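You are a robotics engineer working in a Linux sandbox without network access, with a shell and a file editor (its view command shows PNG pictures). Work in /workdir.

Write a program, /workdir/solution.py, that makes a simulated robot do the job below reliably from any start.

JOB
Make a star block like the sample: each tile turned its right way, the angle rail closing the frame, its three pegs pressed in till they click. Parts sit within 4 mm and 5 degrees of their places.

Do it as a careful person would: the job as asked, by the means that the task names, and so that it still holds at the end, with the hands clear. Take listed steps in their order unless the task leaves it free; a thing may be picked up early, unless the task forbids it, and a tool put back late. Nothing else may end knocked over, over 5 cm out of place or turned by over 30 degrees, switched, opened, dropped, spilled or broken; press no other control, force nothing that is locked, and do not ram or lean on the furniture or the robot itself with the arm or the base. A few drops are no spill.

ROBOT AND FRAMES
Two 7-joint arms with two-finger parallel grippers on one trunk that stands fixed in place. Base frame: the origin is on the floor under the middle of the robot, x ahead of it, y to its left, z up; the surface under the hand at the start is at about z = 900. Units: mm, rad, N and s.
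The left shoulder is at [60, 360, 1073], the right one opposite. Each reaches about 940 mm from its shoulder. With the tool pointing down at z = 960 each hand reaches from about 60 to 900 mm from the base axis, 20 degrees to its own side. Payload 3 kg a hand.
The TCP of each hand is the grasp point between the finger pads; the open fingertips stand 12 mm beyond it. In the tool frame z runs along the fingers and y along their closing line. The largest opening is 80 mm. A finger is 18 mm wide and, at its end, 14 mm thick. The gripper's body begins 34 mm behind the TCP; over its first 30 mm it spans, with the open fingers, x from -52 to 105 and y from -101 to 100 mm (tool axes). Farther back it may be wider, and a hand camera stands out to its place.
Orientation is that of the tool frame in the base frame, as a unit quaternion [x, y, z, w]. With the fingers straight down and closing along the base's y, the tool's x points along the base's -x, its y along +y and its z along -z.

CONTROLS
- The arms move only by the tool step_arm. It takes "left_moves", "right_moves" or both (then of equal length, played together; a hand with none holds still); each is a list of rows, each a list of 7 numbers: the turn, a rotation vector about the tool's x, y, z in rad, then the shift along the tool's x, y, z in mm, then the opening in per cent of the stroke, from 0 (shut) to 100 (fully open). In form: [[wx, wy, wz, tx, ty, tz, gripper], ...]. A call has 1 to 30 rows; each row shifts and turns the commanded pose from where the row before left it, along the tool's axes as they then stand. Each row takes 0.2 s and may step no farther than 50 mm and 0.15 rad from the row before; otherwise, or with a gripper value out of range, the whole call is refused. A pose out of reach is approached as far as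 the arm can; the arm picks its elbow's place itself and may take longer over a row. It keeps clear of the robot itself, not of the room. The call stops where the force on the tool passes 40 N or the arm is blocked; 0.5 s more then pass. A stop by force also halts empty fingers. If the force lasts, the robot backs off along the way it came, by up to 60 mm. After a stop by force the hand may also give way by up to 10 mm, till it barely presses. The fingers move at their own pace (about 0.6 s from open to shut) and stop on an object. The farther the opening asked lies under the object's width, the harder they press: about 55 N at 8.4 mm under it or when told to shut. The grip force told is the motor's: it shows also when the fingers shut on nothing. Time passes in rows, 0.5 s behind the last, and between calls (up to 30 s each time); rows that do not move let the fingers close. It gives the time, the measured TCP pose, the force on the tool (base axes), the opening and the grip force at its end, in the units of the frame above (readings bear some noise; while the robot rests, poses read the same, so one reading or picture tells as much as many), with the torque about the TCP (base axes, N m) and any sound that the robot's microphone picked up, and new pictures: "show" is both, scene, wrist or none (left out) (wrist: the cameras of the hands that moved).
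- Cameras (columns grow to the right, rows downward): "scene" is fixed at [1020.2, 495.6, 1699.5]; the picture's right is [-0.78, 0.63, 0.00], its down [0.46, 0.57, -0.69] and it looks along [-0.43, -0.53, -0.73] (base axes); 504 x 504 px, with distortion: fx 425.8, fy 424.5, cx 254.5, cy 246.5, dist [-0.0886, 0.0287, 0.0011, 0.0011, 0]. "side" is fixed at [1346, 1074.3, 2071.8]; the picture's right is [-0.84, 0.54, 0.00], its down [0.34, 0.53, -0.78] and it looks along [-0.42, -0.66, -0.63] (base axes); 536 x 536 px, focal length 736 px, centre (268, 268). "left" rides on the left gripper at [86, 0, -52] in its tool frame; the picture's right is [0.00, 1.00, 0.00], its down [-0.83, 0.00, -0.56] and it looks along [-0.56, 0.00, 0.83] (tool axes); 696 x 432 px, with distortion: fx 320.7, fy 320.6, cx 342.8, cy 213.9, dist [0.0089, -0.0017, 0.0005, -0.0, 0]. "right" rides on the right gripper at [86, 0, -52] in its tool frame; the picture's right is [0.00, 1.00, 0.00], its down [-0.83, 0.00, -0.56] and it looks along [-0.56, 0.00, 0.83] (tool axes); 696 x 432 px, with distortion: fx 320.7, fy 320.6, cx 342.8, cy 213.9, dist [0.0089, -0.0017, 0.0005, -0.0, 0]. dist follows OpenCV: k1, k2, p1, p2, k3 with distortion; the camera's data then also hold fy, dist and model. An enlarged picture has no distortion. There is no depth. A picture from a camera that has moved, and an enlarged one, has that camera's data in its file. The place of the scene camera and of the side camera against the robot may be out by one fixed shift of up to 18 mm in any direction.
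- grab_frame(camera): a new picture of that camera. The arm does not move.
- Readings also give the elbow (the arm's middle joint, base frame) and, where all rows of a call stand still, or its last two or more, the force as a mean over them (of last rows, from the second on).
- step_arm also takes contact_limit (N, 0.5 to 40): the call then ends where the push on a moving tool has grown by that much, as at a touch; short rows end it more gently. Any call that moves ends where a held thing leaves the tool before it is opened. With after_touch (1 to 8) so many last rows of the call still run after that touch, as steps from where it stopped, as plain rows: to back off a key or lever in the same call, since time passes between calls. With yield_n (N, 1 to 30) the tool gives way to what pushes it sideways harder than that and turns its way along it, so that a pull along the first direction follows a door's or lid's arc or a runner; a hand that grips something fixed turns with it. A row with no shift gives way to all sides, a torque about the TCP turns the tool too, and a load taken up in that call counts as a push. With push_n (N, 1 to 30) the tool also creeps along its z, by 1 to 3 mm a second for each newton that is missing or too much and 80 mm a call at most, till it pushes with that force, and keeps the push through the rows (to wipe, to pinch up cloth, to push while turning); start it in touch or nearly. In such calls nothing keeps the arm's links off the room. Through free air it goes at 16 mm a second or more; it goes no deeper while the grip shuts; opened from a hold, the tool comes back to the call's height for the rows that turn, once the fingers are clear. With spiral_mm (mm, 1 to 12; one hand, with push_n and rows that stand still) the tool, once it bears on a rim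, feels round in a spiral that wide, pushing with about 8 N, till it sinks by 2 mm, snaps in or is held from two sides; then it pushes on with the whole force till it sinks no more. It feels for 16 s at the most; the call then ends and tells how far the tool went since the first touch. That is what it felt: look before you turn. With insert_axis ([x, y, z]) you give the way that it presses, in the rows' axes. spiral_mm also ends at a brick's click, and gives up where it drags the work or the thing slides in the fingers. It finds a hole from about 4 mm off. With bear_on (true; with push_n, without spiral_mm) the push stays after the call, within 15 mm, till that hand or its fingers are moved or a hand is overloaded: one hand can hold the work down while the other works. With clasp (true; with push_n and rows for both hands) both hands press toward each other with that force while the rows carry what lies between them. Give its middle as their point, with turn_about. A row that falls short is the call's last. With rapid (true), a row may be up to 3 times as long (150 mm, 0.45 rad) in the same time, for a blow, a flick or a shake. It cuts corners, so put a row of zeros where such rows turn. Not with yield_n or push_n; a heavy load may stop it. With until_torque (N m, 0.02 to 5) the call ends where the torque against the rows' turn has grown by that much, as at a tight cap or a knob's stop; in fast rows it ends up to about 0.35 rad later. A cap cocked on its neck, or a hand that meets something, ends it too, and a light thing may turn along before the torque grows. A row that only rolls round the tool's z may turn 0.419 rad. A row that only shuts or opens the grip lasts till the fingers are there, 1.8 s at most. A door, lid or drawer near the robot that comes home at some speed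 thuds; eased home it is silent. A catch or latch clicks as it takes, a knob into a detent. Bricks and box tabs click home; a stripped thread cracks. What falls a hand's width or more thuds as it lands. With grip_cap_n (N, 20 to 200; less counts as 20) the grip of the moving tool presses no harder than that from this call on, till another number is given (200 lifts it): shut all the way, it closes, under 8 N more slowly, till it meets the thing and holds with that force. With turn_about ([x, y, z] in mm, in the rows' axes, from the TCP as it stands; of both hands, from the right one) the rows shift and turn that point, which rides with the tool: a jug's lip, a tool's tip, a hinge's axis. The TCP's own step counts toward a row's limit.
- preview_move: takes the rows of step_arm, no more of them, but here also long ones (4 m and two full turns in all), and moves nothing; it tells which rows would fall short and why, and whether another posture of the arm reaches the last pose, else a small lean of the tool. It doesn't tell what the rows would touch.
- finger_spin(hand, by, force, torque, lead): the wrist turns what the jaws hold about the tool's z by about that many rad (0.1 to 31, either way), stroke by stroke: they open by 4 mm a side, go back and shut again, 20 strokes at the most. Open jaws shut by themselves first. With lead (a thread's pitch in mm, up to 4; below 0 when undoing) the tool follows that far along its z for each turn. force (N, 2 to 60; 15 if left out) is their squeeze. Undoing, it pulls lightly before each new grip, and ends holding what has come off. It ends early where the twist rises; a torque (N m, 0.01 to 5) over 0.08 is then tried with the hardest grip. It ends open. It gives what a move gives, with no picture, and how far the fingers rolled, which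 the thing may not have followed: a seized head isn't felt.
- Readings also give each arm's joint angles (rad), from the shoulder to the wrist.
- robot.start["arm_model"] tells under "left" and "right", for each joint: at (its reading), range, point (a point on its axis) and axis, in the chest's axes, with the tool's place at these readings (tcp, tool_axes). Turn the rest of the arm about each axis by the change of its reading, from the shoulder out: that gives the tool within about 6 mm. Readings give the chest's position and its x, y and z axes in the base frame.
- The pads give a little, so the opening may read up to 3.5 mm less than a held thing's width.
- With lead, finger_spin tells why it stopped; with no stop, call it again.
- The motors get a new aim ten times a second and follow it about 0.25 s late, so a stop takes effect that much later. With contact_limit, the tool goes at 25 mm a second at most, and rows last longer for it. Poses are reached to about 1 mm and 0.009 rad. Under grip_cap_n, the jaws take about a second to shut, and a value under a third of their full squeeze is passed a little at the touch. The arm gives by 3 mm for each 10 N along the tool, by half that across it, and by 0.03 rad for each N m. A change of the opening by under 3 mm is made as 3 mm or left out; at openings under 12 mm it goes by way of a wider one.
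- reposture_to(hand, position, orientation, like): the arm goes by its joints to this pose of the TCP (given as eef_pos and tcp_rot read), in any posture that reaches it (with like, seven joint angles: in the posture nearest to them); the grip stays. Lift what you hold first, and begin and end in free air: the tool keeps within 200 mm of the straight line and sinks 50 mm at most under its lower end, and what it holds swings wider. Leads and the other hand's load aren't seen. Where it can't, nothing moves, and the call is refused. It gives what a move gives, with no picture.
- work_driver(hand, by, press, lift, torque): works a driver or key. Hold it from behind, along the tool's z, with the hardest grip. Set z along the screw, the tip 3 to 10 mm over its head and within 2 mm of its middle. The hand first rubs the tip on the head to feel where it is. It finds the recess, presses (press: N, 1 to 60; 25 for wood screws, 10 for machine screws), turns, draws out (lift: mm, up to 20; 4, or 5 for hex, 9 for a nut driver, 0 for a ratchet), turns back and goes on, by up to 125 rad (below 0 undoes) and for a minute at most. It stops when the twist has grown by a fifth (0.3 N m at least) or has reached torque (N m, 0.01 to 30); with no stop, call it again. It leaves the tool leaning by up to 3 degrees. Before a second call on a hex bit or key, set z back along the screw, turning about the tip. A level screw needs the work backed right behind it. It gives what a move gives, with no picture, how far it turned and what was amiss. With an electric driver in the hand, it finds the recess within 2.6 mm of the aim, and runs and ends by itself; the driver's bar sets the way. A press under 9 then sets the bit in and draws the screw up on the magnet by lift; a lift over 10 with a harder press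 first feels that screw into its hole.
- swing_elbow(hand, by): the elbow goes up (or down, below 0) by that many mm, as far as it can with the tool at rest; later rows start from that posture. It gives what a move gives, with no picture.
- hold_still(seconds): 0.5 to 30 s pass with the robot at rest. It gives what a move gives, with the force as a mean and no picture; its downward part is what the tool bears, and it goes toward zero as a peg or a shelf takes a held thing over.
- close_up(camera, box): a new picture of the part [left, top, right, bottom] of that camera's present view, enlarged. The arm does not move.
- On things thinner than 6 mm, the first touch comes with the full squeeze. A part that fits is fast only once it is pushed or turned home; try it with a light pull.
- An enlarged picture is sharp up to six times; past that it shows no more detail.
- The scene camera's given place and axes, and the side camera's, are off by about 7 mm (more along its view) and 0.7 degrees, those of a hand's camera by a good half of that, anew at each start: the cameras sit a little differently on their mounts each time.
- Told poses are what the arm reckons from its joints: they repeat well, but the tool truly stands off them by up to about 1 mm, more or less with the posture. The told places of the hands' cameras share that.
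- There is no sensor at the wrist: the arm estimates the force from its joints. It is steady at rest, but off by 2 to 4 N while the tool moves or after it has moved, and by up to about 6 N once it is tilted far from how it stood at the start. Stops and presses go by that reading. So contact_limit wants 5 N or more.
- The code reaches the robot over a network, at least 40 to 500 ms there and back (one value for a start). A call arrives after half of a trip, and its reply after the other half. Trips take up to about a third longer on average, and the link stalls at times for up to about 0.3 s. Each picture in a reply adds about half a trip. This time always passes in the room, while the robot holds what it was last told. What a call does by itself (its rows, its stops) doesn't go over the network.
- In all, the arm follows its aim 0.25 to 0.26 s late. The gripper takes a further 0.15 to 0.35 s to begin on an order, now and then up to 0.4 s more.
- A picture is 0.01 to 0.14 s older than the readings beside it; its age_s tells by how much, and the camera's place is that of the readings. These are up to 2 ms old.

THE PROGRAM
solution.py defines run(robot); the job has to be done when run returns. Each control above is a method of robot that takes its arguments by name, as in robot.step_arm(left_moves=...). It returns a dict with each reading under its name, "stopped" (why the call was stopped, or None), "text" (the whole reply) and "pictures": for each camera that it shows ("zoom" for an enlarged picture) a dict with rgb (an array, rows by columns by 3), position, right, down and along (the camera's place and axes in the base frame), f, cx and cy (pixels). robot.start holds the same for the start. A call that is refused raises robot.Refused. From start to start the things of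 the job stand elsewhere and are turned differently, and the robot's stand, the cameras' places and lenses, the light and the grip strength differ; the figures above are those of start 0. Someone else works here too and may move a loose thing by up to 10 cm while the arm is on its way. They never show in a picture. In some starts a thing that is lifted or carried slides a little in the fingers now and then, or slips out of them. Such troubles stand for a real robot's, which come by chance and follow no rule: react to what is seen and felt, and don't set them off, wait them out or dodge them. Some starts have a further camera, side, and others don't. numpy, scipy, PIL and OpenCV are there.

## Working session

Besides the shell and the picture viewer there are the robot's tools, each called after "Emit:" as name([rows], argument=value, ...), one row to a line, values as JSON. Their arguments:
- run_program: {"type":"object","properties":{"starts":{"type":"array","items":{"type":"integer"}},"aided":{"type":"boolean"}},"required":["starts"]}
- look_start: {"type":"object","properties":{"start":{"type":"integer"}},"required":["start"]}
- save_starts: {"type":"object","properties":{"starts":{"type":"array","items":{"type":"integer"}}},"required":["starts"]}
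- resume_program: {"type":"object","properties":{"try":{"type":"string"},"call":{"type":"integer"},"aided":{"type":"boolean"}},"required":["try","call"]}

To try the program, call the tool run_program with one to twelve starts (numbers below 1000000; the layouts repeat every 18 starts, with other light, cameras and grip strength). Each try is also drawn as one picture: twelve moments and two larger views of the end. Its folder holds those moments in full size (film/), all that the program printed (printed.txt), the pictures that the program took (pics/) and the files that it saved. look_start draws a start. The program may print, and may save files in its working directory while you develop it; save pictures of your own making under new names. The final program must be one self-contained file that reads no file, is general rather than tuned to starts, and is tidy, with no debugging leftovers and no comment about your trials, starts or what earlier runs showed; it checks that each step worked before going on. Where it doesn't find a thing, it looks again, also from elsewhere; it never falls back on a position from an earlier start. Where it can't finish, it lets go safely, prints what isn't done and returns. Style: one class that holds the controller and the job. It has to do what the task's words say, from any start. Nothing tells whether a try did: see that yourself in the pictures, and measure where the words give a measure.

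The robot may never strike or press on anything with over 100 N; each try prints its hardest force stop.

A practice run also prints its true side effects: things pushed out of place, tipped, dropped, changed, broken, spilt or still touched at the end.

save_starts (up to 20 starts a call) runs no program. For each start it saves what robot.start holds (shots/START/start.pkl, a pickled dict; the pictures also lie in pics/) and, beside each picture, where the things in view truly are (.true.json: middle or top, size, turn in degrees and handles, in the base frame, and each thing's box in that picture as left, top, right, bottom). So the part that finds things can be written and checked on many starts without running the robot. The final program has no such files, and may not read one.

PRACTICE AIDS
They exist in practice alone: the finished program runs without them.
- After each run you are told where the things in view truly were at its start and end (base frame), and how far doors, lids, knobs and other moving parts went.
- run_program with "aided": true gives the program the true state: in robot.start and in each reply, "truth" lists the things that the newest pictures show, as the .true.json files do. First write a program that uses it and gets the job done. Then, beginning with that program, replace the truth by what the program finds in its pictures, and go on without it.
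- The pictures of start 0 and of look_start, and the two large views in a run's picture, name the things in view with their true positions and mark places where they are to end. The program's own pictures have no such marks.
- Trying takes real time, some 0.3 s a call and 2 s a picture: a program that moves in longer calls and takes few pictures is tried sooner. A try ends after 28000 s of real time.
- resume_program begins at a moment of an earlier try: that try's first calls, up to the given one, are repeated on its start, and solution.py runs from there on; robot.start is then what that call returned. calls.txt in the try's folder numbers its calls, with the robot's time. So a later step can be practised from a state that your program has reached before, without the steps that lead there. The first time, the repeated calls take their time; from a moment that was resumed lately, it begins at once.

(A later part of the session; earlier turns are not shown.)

View /workdir/dev/a.png

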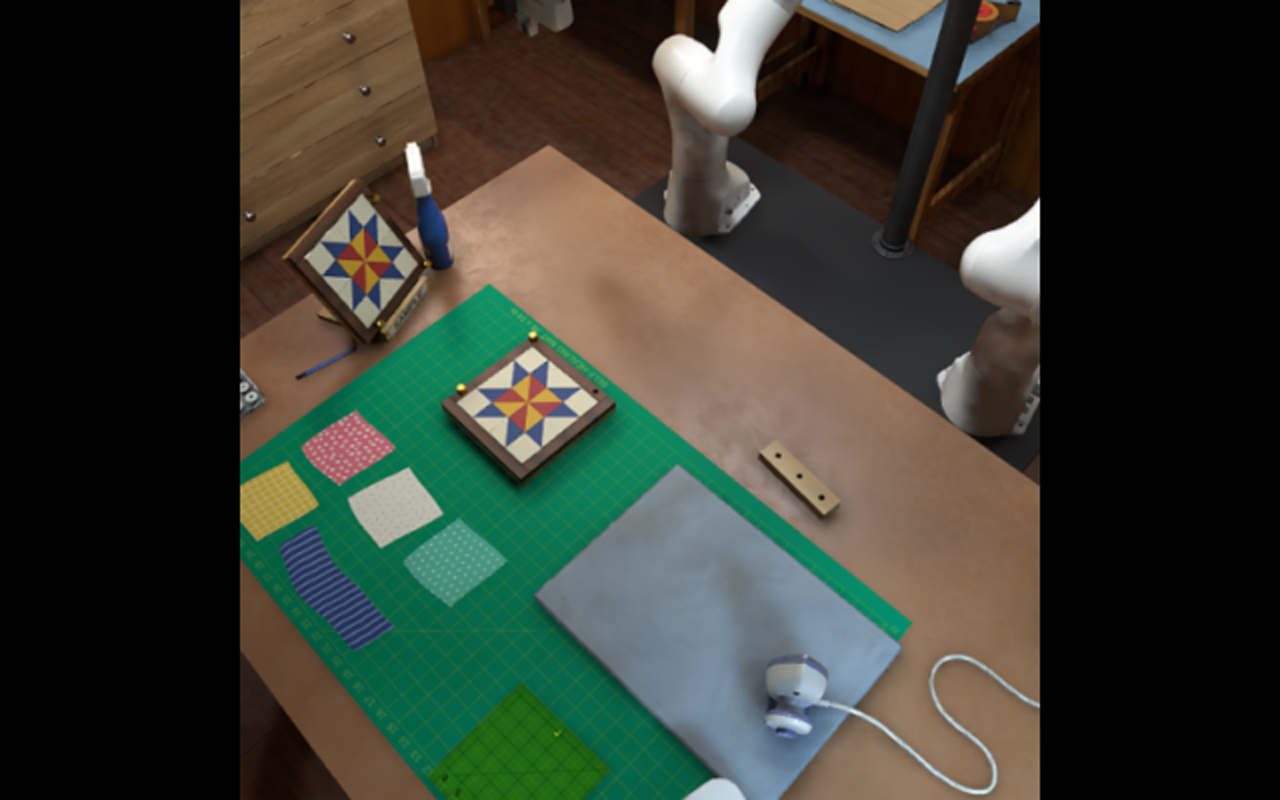

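```bash
cd /workdir && wc -l src/*.py && ls dev runs | tail -120
```

```text
   377 src/finders.py
   248 src/head.py
   927 src/job.py
   223 src/motion.py
   244 src/vision.py
  2019 total
t40.py
t41.py
t42.py
t43.py
t44.py
t45.py
t46.py
t47.py
t48.py
t49.py
t5.py
t50.py
t51.py
t52.py
t53.py
t54.py
t6.py
t60.py
t61.py
t62.py
t63.py
t64.py
t65.py
t66.py
t67.py
t68.py
t69.py
t7.py
t70.py
t8.py
t9.py
tilecols.pk

runs:
002_start1
003_start2
004_start2
005_start2
006_start0
006_start3
006_start5
007_start1
007_start12
007_start13
007_start14
007_start17
007_start26
007_start29
007_start43
008_start0
008_start1
009_start0
009_start1
009_start5
010_start1
011_start0
011_start1
011_start12
011_start5
012_start1
013_start1
014_start1
015_start0
015_start12
015_start16
015_start3
015_start5
015_start9
016_start3
017_start3
018_start3
019_start0
019_start1
019_start16
019_start4
019_start5
019_start6
020_start0
020_start1
020_start10
020_start16
020_start5
020_start7
021_start0
021_start15
021_start2
021_start9
022_start0
022_start12
022_start2
022_start3
022_start5
022_start9
023_start1
023_start13
023_start15
023_start16
023_start4
023_start6
024_start108
024_start109
024_start110
024_start111
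024_start112
024_start113
024_start114
024_start115
024_start116
025_start9
026_start9
027_start9
028_start9
029_start117
029_start118
029_start119
029_start120
029_start121
029_start122
029_start123
029_start124
```

```bash
cd /workdir && cat src/head.py src/motion.py
```

```text
"""Lay a star block like the sample, close its frame with the angle rail and press in the pegs.

Lengths are in mm, angles in degrees. A pose is a 4 x 4 matrix in the base frame. A stance is a pose
of a hand written as [x, y, z, yaw, pitch, roll], in which all angles are zero with the fingers down.
"""
import itertools
from types import SimpleNamespace

import cv2
import numpy as np
from scipy.ndimage import gaussian_filter1d, maximum_filter1d
from scipy.optimize import least_squares
from scipy.spatial.transform import Rotation

# The parts. Each has its frame on its underside, with z up; a peg has it on top of its head.
TABLE_Z, MAT_Z = 900.0, 903.0
TILE, TILE_H, TILE_PITCH = 40.0, 16.0, 40.3
BOARD, INNER, FLOOR_H = 99.15, 81.4, 14.0       # half widths; the fixed rails are at +x and +y
RAIL_W, RAIL_H, RAIL_LEG = 18.0, 14.0, 170.5    # from the corner hole, the legs run along +x and +y
RAIL_HOLES = np.array([[0.0, 0.0], [0.0, 151.4], [151.4, 0.0]])
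RAIL_RUNS = np.array([[(1, 0, 0), (0, 1, 0)], [(0, 1, 0), (0, -1, 0)], [(1, 0, 0), (-1, 0, 0)]])   # on from each hole
RAIL_SEAT = -90.15                              # x and y of the corner hole on the board
HOLDER, HOLDER_H, PEG_SPACING = (18.0, 70.0), 22.0, 50.0
HEAD_R, HEAD_H, CHAMFER, SHAFT_R, SHAFT_H = 7.5, 14.4, 1.6, 3.8, 22.4
PEG_H, PEG_PROUD = HEAD_H + SHAFT_H, 17.5       # its length, and how far it stands out of its holder
LEVELS = (MAT_Z, MAT_Z + FLOOR_H, MAT_Z + FLOOR_H + TILE_H)     # where a dropped thing may come to lie

# The hand, in the tool frame.
TIP, FINGER_W, FINGER_T, STROKE = 12.3, 18.0, 14.0, 80.0
CAMERA = np.array([[0, -0.829, -0.559, 86], [1, 0, 0, 0], [0, -0.559, 0.829, -52], [0, 0, 0, 1]])
FINGERS_DOWN = np.diag([-1.0, 1.0, -1.0, 1.0])
POSTURE = [0.3, 0.3, 0.0, 1.5, 0.0, 1.7, 0.3]   # joint angles with the elbow up
OVERHEAD = 965.0                                # the TCP's height at which a load clears all parts
LEANS = sorted([*range(-30, 31, 5), 33, 36, 39, 42], key=abs)


# ---------------------------------------------------------------- geometry

def frame(x=0.0, y=0.0, z=0.0, yaw=0.0, pitch=0.0, roll=0.0):
    pose = np.eye(4)
    pose[:3, :3] = Rotation.from_euler("ZYX", [yaw, pitch, roll], degrees=True).as_matrix()
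    pose[:3, 3] = x, y, z
    return pose


def coords(pose):
    """The six numbers that frame() takes."""
    return np.r_[pose[:3, 3], Rotation.from_matrix(pose[:3, :3]).as_euler("ZYX", degrees=True)]


def inverse(pose):
    return np.linalg.inv(pose)


def place(pose, points):
    return np.asarray(points, float) @ pose[:3, :3].T + pose[:3, 3]


def distance(one, other):
    """How far apart two poses lie, seen from above."""
    return np.linalg.norm(one[:2, 3] - other[:2, 3])


def slope(pose):
    """The angle between a pose's z and the vertical."""
    return np.degrees(np.arccos(np.clip(pose[2, 2], -1, 1)))


def shifted(pose, by):
    return frame(*by) @ pose


def heading_of(peg):
    """The direction in which a lying peg's tip points."""
    return np.degrees(np.arctan2(-peg[1, 2], -peg[0, 2]))


def upended(peg):
    return slope(peg) > 135


def listed(thing, things):
    return any(thing is other for other in things)


def wrap(angle, period=360.0):
    return (angle + period / 2) % period - period / 2


def tool_pose(stance):
    x, y, z, yaw, pitch, roll = stance
    return frame(x, y, z, yaw, pitch, -roll) @ FINGERS_DOWN


def stance_of(pose, near_yaw):
    x, y, z, yaw, pitch, roll = coords(pose @ FINGERS_DOWN)
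    return np.array([x, y, z, near_yaw + wrap(yaw - near_yaw), pitch, -roll])


def raised(stance, by):
    return np.asarray(stance, float) + [0, 0, by, 0, 0, 0]


def segments(points, piece):
    """Cut a polyline into pieces of about that length, sparing its corners."""
    points, out = np.asarray(points, float), []
    for a, b in zip(points[:-1], points[1:]):
        length = np.linalg.norm(b - a)
        cuts = np.linspace(1.0, length - 1.0, max(1, round(length / piece)) + 1)
        cuts = a + np.outer(cuts, (b - a) / length)
        out.append(np.stack([cuts[:-1], cuts[1:]], 1))
    return np.concatenate(out)


def outline(corners, z, piece):
    return segments([(x, y, z) for x, y in [*corners, corners[0]]], piece)


def circle(x, y, z, radius, sides=10):
    turn = np.linspace(0, 2 * np.pi, sides + 1)
    radius = radius / np.cos(0.8 * np.pi / sides)
    ring = np.c_[x + radius * np.cos(turn), y + radius * np.sin(turn), np.full(sides + 1, z)]
    return np.stack([ring[:-1], ring[1:]], 1)


def prism(corners, height, piece):
    posts = [segments([(x, y, 0), (x, y, height)], piece) for x, y in corners]
    return np.concatenate([outline(corners, height, piece), outline(corners, 0, piece), *posts])


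def rectangle(x, y):
    return [(x, y), (-x, y), (-x, -y), (x, -y)]


def square(half, z=0.0):
    return np.array([(x, y, z) for x, y in rectangle(half, half)])


def shape(edges, boxes, top=None, top_z=0.0):
    """A part's look: its edges in short pieces, its body as boxes, and the outline to search for."""
    return SimpleNamespace(edges=np.concatenate(edges), boxes=np.array(boxes, float),
                           top=top, top_z=top_z)


def tile_shape(halved):
    half = TILE / 2
    corners = rectangle(half, half)
    edges = [prism(corners, TILE_H, 7.5)]
    if halved:
        edges.append(segments([(-half, half, TILE_H), (half, -half, TILE_H)], 7.5))
    return shape(edges, [[(-half, -half, 0), (half, half, TILE_H)]], corners, TILE_H)


def board_shape():
    b, i, low, high = BOARD, INNER, FLOOR_H, FLOOR_H + RAIL_H
    floor = [(i, i), (-b, i), (-b, -b), (i, -b)]
    rails = [(b, b), (-b, b), (-b, i), (i, i), (i, -b), (b, -b)]
    edges = [outline(floor, low, 12), outline(rails, high, 12), outline(rectangle(b, b), 0, 12)]
    edges += [circle(x, y, low, 4.1, 8) for x, y in RAIL_HOLES + RAIL_SEAT]
    boxes = [[(-b, -b, 0), (b, b, low)], [(i, -b, 0), (b, b, high)], [(-b, i, 0), (b, b, high)]]
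    return shape(edges, boxes, floor, low)


def rail_shape():
    w, leg = RAIL_W / 2, RAIL_LEG
    corners = [(-w, -w), (leg, -w), (leg, w), (w, w), (w, leg), (-w, leg)]
    edges = [prism(corners, RAIL_H, 12)] + [circle(x, y, RAIL_H, 4.5, 8) for x, y in RAIL_HOLES]
    boxes = [[(-w, -w, 0), (leg, w, RAIL_H)], [(-w, -w, 0), (w, leg, RAIL_H)]]
    return shape(edges, boxes, corners, RAIL_H)


def holder_shape():
    x, y = HOLDER
    return shape([prism(rectangle(x, y), HOLDER_H, 9)], [[(-x, -y, 0), (x, y, HOLDER_H)]],
                 rectangle(x, y), HOLDER_H)


def peg_shape(eye):
    """A peg as it looks from this point in its own frame."""
    away, end = max(np.hypot(*eye[:2]), 2 * HEAD_R), 0.5 - PEG_H
    edges = [circle(0, 0, 0, HEAD_R - CHAMFER, 20)] if eye[2] > 0 else []
    for radius, top, bottom in ((HEAD_R, -CHAMFER, -HEAD_H), (SHAFT_R, -HEAD_H, end)):
        x = radius ** 2 / away
        y = np.sqrt(radius ** 2 - x ** 2)
        edges += [segments([(x, side * y, top), (x, side * y, bottom)], 3) for side in (1, -1)]
        for z in (top, bottom) if radius == HEAD_R else (bottom,):
            rim = circle(0, 0, z, radius, round(2.7 * radius))
            whole = eye[2] > away if z == top else eye[2] < z
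            edges.append(rim[whole | (rim[:, :, 0].mean(1) > x)])
    r, s = 0.85 * HEAD_R, 0.85 * SHAFT_R
    boxes = [[(-r, -0.6 * r, -HEAD_H), (r, 0.6 * r, -CHAMFER)], [(-0.6 * r, -r, -HEAD_H), (0.6 * r, r, -CHAMFER)],
             [(-s, -s, end), (s, s, -HEAD_H)]]
    return shape([place(frame(yaw=np.degrees(np.arctan2(eye[1], eye[0]))), np.concatenate(edges))], boxes)


def lying_peg_shape():
    """The outline of a peg on its side, with its tip toward +x."""
    half = [(0, HEAD_R), (HEAD_H, HEAD_R), (HEAD_H, SHAFT_R), (PEG_H, SHAFT_R)]
    corners = half + [(x, -y) for x, y in half[::-1]]
    return shape([outline(corners, 0, 4)], [], corners, 0.0)


PLAIN_TILE, HALVED_TILE = tile_shape(False), tile_shape(True)
BOARD_SHAPE, RAIL_SHAPE, HOLDER_SHAPE = board_shape(), rail_shape(), holder_shape()
PEG_SHAPE, LYING_PEG = peg_shape(np.array([100.0, 0, 0])), lying_peg_shape()
PEG_AT_REST = frame(-PEG_H / 2, 0, HEAD_R, 0, -89)
RAIL_HOME = frame(RAIL_SEAT, RAIL_SEAT, FLOOR_H)
HOLE_SHAPE = shape([circle(0, 0, 0, 4.5, 16)], [])


def solids(body, pose, margin=0.0):
    """A part's boxes as (base-to-part transform, low corner, high corner)."""
    back = inverse(pose)
    return [(back, low - margin, high + margin) for low, high in body.boxes]


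def inside(points, boxes):
    """Whether any of the points lies in any of the solids."""
    return any(np.all((low < local) & (local < high), -1).any()
               for back, low, high in boxes for local in [place(back, points)])


def finger_boxes(width):
    boxes = []
    for side in (1, -1):
        pad = sorted([side * width / 2, side * (width / 2 + FINGER_T)])
        shank = sorted([side * (width / 2 + 5), side * (width / 2 + 29)])
        boxes += [[(-FINGER_W / 2, pad[0], -10), (FINGER_W / 2, pad[1], TIP)],
                  [(-11, shank[0], -36), (11, shank[1], -10)]]
    return SimpleNamespace(boxes=np.array(boxes, float))


def hand_points(width):
    """Points on the hand's underside in the tool frame, and the room that each needs."""
    half = width / 2
    rungs = [(half, TIP), (half + FINGER_T / 2, TIP), (half + FINGER_T, TIP), (half + FINGER_T, -6),
             (half + 20, -14), (half + 29, -26)]
    fingers = [(x, side * y, z) for x in (-9, 0, 9) for side in (1, -1) for y, z in rungs]
    body = [*itertools.product((-22, 0, 22), np.linspace(-101, 101, 15), [-34]),
            *itertools.product((-30, 30), (-101, 101), (-60, -100)),
            *itertools.product((-52, -37), (-22, 0, 22), [-45]),
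            *itertools.product((66, 86, 106), (-20, 0, 20), (-38, -70))]
    return np.array(fingers + body, float), np.repeat([1.0, 3.5], [len(fingers), len(body)])


def lowest(lean):
    """How far the fingertips of a leaning hand reach below the TCP."""
    return TIP * np.cos(np.radians(lean)) + FINGER_W / 2 * abs(np.sin(np.radians(lean)))

# ---------------------------------------------------------------- controller and job

class StarBlock:
    def __init__(self, robot):
        self.robot, self.reading = robot, robot.start
        self.arms = {hand: self.describe_arm(hand) for hand in ("left", "right")}
        self.hand = None                # the hand at work; the other one is parked
        self.board = self.rail = self.holder = self.design = None
        self.fixtures = []              # solids that the hands keep away from
        self.blocked = []               # poses of the tool at which the hand met something unseen
        self.tiles = []                 # loose tiles
        self.vacated = []               # places from which a tile was taken
        self.laid = {}                  # cell: the tile's pose on the board
        self.fallen = []                # pegs that lie about
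        self.pinned = []                # the holes whose pegs are home
        self.clicks = 0                 # how many clicks were heard
        self.origin = None              # the stance and the opening of the last grasp
        self.lost = None                # the point near which a part has got away

    # ------------------------------------------------------------ arms

    def describe_arm(self, hand):
        model = self.reading["arm_model"][hand]
        point, axis = np.array(model["point"]), np.array(model["axis"])
        flange = np.array(model["tcp"]) - point[5]
        back = abs(flange @ axis[6])
        lens = self.reading["pictures"][hand]
        twist = np.degrees(model["range"][6]) * (1 if hand == "left" else -1)
        return SimpleNamespace(
            shoulder=point[0] + self.reading["chest position"], back=back,
            aside=np.sqrt(flange @ flange - back ** 2), twist=(twist.min() + 14, twist.max() - 14),
            span=np.linalg.norm(point[3] - point[0]) + np.linalg.norm(point[5] - point[3]) - 7,
            aim=stance_of(self.tool(hand), 0.0), opening=STROKE, mount=np.eye(4), balance=np.ones(3),
            focal=lens["f"], centre=(lens["cx"], lens["cy"]), size=np.array(lens["rgb"].shape[1::-1]))

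    def tool(self, hand):
        pose = np.eye(4)
        pose[:3, :3] = Rotation.from_quat(self.reading[hand + "_tcp_rot"]).as_matrix()
        pose[:3, 3] = self.reading[hand + "_eef_pos"]
        return pose

    def overreach(self, hand, stance):
        """By how much the wrist would be too far from the shoulder."""
        arm, pose = self.arms[hand], tool_pose(stance)
        line = pose[:3, 3] - arm.back * pose[:3, 2] - arm.shoulder
        along = line @ pose[:3, 2]
        return np.hypot(along, np.sqrt(line @ line - along ** 2) - arm.aside) - arm.span

    def reachable(self, hand, stance):
        arm, pose = self.arms[hand], tool_pose(stance)
        line = pose[:2, 3] - arm.back * pose[:2, 2] - arm.shoulder[:2]
        twist = stance[3] - np.degrees(np.arctan2(line[1], line[0]))
        return (arm.twist[0] < twist < arm.twist[1] and np.linalg.norm(line) > 280
                and self.overreach(hand, stance) < 0)

    def stance_for(self, hand, pose):
        """The stance in which the arm reaches this pose of the tool, or None."""
        stance = stance_of(pose, np.mean(self.arms[hand].twist))
        for turns in (0, 360, -360):
            if self.reachable(hand, stance + [0, 0, 0, turns, 0, 0]):
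                return stance + [0, 0, 0, turns, 0, 0]
        return None

    def within_reach(self, hand, stance):
        """The stance, drawn toward the shoulder as far as the arm needs."""
        stance = np.array(stance, float)
        inward = self.arms[hand].shoulder[:2] - stance[:2]
        while self.overreach(hand, stance) > 3:
            stance[:2] += 2 * inward / np.linalg.norm(inward)
        return stance

    def send(self, hand, stances, **options):
        """Play one row for each stance. Returns why the arm stopped, or None."""
        arm = self.arms[hand]
        for first in range(0, len(stances), 30):
            rows, pose = [], tool_pose(arm.aim)
            for stance in stances[first:first + 30]:
                step, pose = inverse(pose) @ tool_pose(stance), tool_pose(stance)
                turn = Rotation.from_matrix(step[:3, :3]).as_rotvec()
                rows.append(np.r_[turn, step[:3, 3], arm.opening / STROKE * 100].tolist())
            self.reading = self.robot.step_arm(**{hand + "_moves": rows}, **options)
            self.clicks += any(sound in str(self.reading.get("heard")) for sound in ("snap", "click"))
            actual = stance_of(self.tool(hand), stance[3])
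            miss = actual - stance
            astray = np.abs(miss).max() > 3
            if self.reading["stopped"] or (astray and "contact_limit" not in options):
                self.note('STOP', hand, (self.reading['stopped'] or '')[:70], stance, miss)  #DBG
                arm.aim = actual
                return self.reading["stopped"] or "the hand fell short"
            arm.aim = stance if astray else stance + 0.2 * miss
        return None

    def move(self, hand, *waypoints, pace=45.0, opening=None, **options):
        """Go through the waypoints in straight lines, by at most pace mm a row."""
        arm = self.arms[hand]
        if opening is not None:
            arm.opening = float(np.clip(opening, 0, STROKE))
        stances, start = [], arm.aim
        for goal in waypoints:
            change = np.asarray(goal, float) - start
            turn = np.hypot(abs(change[3]) + 0.5 * abs(change[4]), np.hypot(*change[4:]))
            count = max(1, int(np.ceil(max(np.linalg.norm(change[:3]) / pace, turn / 8.0))))
            stances += [self.within_reach(hand, start + change * k / count) for k in range(1, count)]
            start = start + change
            stances += [start, start]
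        return self.send(hand, stances, **options)

    def position(self, hand):
        return self.tool(hand)[:3, 3]

    def lift(self, hand, by):
        return self.move(hand, self.within_reach(hand, raised(self.arms[hand].aim, by)), pace=15)

    def grip(self, hand, opening):
        arm = self.arms[hand]
        arm.opening, aim = float(np.clip(opening, 0, STROKE)), arm.aim
        self.send(hand, [aim])
        arm.aim = arm.aim if self.reading["stopped"] else aim
        return self.reading[hand + "_width"]

    def parts(self, *but):
        """The solids of everything that lies on and round the board, but for the parts at these poses."""
        bodies = [(PLAIN_TILE, tile.pose) for tile in self.tiles if tile.quality > SURE]
        bodies += [(BOARD_SHAPE, self.board), (RAIL_SHAPE, self.rail), (HOLDER_SHAPE, self.holder)]
        bodies += [(PEG_SHAPE, self.peg_pose(hole)) for hole in self.pinned]
        bodies = [(body, pose) for body, pose in bodies if not listed(pose, [None, *but])]
        return self.laid_solids() + [solid for body, pose in bodies for solid in solids(body, pose)]

    def laid_solids(self, *but):
        return [solid for cell, pose in self.laid.items() if cell not in but
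                for solid in solids(PLAIN_TILE, self.board @ pose)]

    def clearance(self, stance, opening, *but):
        """The spare room of a hand that comes down to this stance."""
        points, needs = hand_points(opening)
        points = place(tool_pose(stance), points)
        gaps = points[:, 2] - TABLE_Z + 1
        for back, low, high in self.parts(*but) + self.fixtures:
            local = place(back, points)
            gaps = np.minimum(gaps, np.maximum((local - high).max(1), (low - local)[:, :2].max(1)))
        return (gaps - needs).min()

    def travel(self, hand, goal, floor=OVERHEAD, **options):
        """Go to a stance, crossing no lower than floor and turning where there is room."""
        start, opening = self.arms[hand].aim, self.arms[hand].opening
        first, last = (self.within_reach(hand, raised(end, max(0, floor - end[2]))) for end in (start, goal))
        ways = [[first, last], [first, np.r_[last[:3], first[3:]], last],
                [first, np.r_[first[:3], last[3:]], last]]
        if self.board is not None:
            middle = place(self.board, [-100, -50, max(first[2], last[2]) - MAT_Z])
            ways.append([first, np.r_[middle, first[3:]], np.r_[middle, last[3:]], last])
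        ways = [[self.within_reach(hand, stance) for stance in way] for way in ways]

        def room(way):
            return min(0.0, *(self.clearance(a + (b - a) * k / 10, opening)
                              for a, b in zip(way, way[1:]) for k in range(1, 10)))

        way = ways[0] if room(ways[0]) == 0 else max(ways, key=room)
        way = [b for a, b in zip([start, *way], [*way, goal]) if np.abs(b - a).max() > 0.5]
        return self.move(hand, *way, **options) if way else None

    def unwind(self, hand):
        """Many moves wind the shoulder's joints up toward their limits: set them back in free air."""
        joints = self.reading[hand + "_joint angles"]
        if max(abs(joints[0] - POSTURE[0]), abs(joints[2])) > 1.3:
            self.note("unwind", hand, joints)  #DBG
            rest = np.array([620, 150 if hand == "left" else -150, 1160, 0, 0, 0.0])
            self.travel(hand, rest, floor=1080)
            turn = Rotation.from_matrix(tool_pose(rest)[:3, :3]).as_quat().tolist()
            self.reading = self.robot.reposture_to(hand=hand, position=rest[:3].tolist(), orientation=turn,
                                                   like=POSTURE)
            self.arms[hand].aim = stance_of(self.tool(hand), 0.0)

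    def use(self, hand):
        """Make this the working hand and park the other one."""
        if hand != self.hand:
            self.park("left" if hand == "right" else "right")
            self.hand = hand
        self.unwind(hand)

    def park(self, hand):
        side = 1 if hand == "left" else -1
        aim = self.arms[hand].aim
        above = self.within_reach(hand, raised(aim, max(0, 1080 - aim[2])))
        self.move(hand, above, [450, side * 250, 1220, 0, 0, 0], [330, side * 520, 1250, 0, 0, 0])

    # ------------------------------------------------------------ looking

    def look(self, hand, points=None):
        """A picture from the hand's camera; with points, enlarged to the part that holds them."""
        arm, tool, width = self.arms[hand], self.tool(hand), self.reading[hand + "_width"]
        if points is None:
            picture = self.robot.grab_frame(camera=hand)["pictures"][hand]
        else:
            local = place(inverse(tool @ arm.mount @ CAMERA), points)
            pixels = local[:, :2] / local[:, 2:] * arm.focal + arm.centre
            half = arm.size / 2 * np.clip((np.ptp(pixels, axis=0) / arm.size).max(), 1 / 6, 0.99)
            middle = np.clip((pixels.min(0) + pixels.max(0)) / 2, half, arm.size - half)
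            box = np.r_[middle - half, middle + half].round().astype(int).tolist()
            picture = self.robot.close_up(camera=hand, box=box)["pictures"]["zoom"]
        self.keep(picture, tool, arm, width)  #DBG
        return make_view(picture, tool, arm.mount, arm.balance, width)

    def viewpoint(self, hand, point, away, yaw=None, pitch=0.0):
        """The stance nearest to that yaw and pitch from which the camera faces the point."""
        yaw = self.arms[hand].aim[3] if yaw is None else yaw
        target = place(CAMERA, [0, -0.11 * away, away])
        options = itertools.product(np.arange(-300, 301, 10), np.arange(-30, 36, 5))
        for turn, lean in sorted(options, key=lambda o: abs(o[0]) / 4 + abs(o[1] - pitch)):
            stance = np.array([0, 0, 0, yaw + turn, lean, 0], float)
            stance[:3] = point - place(tool_pose(stance), target)
            if self.reachable(hand, stance) and self.clearance(stance, STROKE) > 5:
                return stance
        return None

    def inspect(self, hand, point, away, yaw=0.0, pitch=15.0, radius=None):
        """Look at a point from that far away, enlarging a square of the radius if one is given."""
        self.use(hand)
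        stance = self.viewpoint(hand, point, away, yaw, pitch)
        if stance is not None:
            self.travel(hand, stance, opening=0)
        return self.look(hand, radius and point + square(radius))
```

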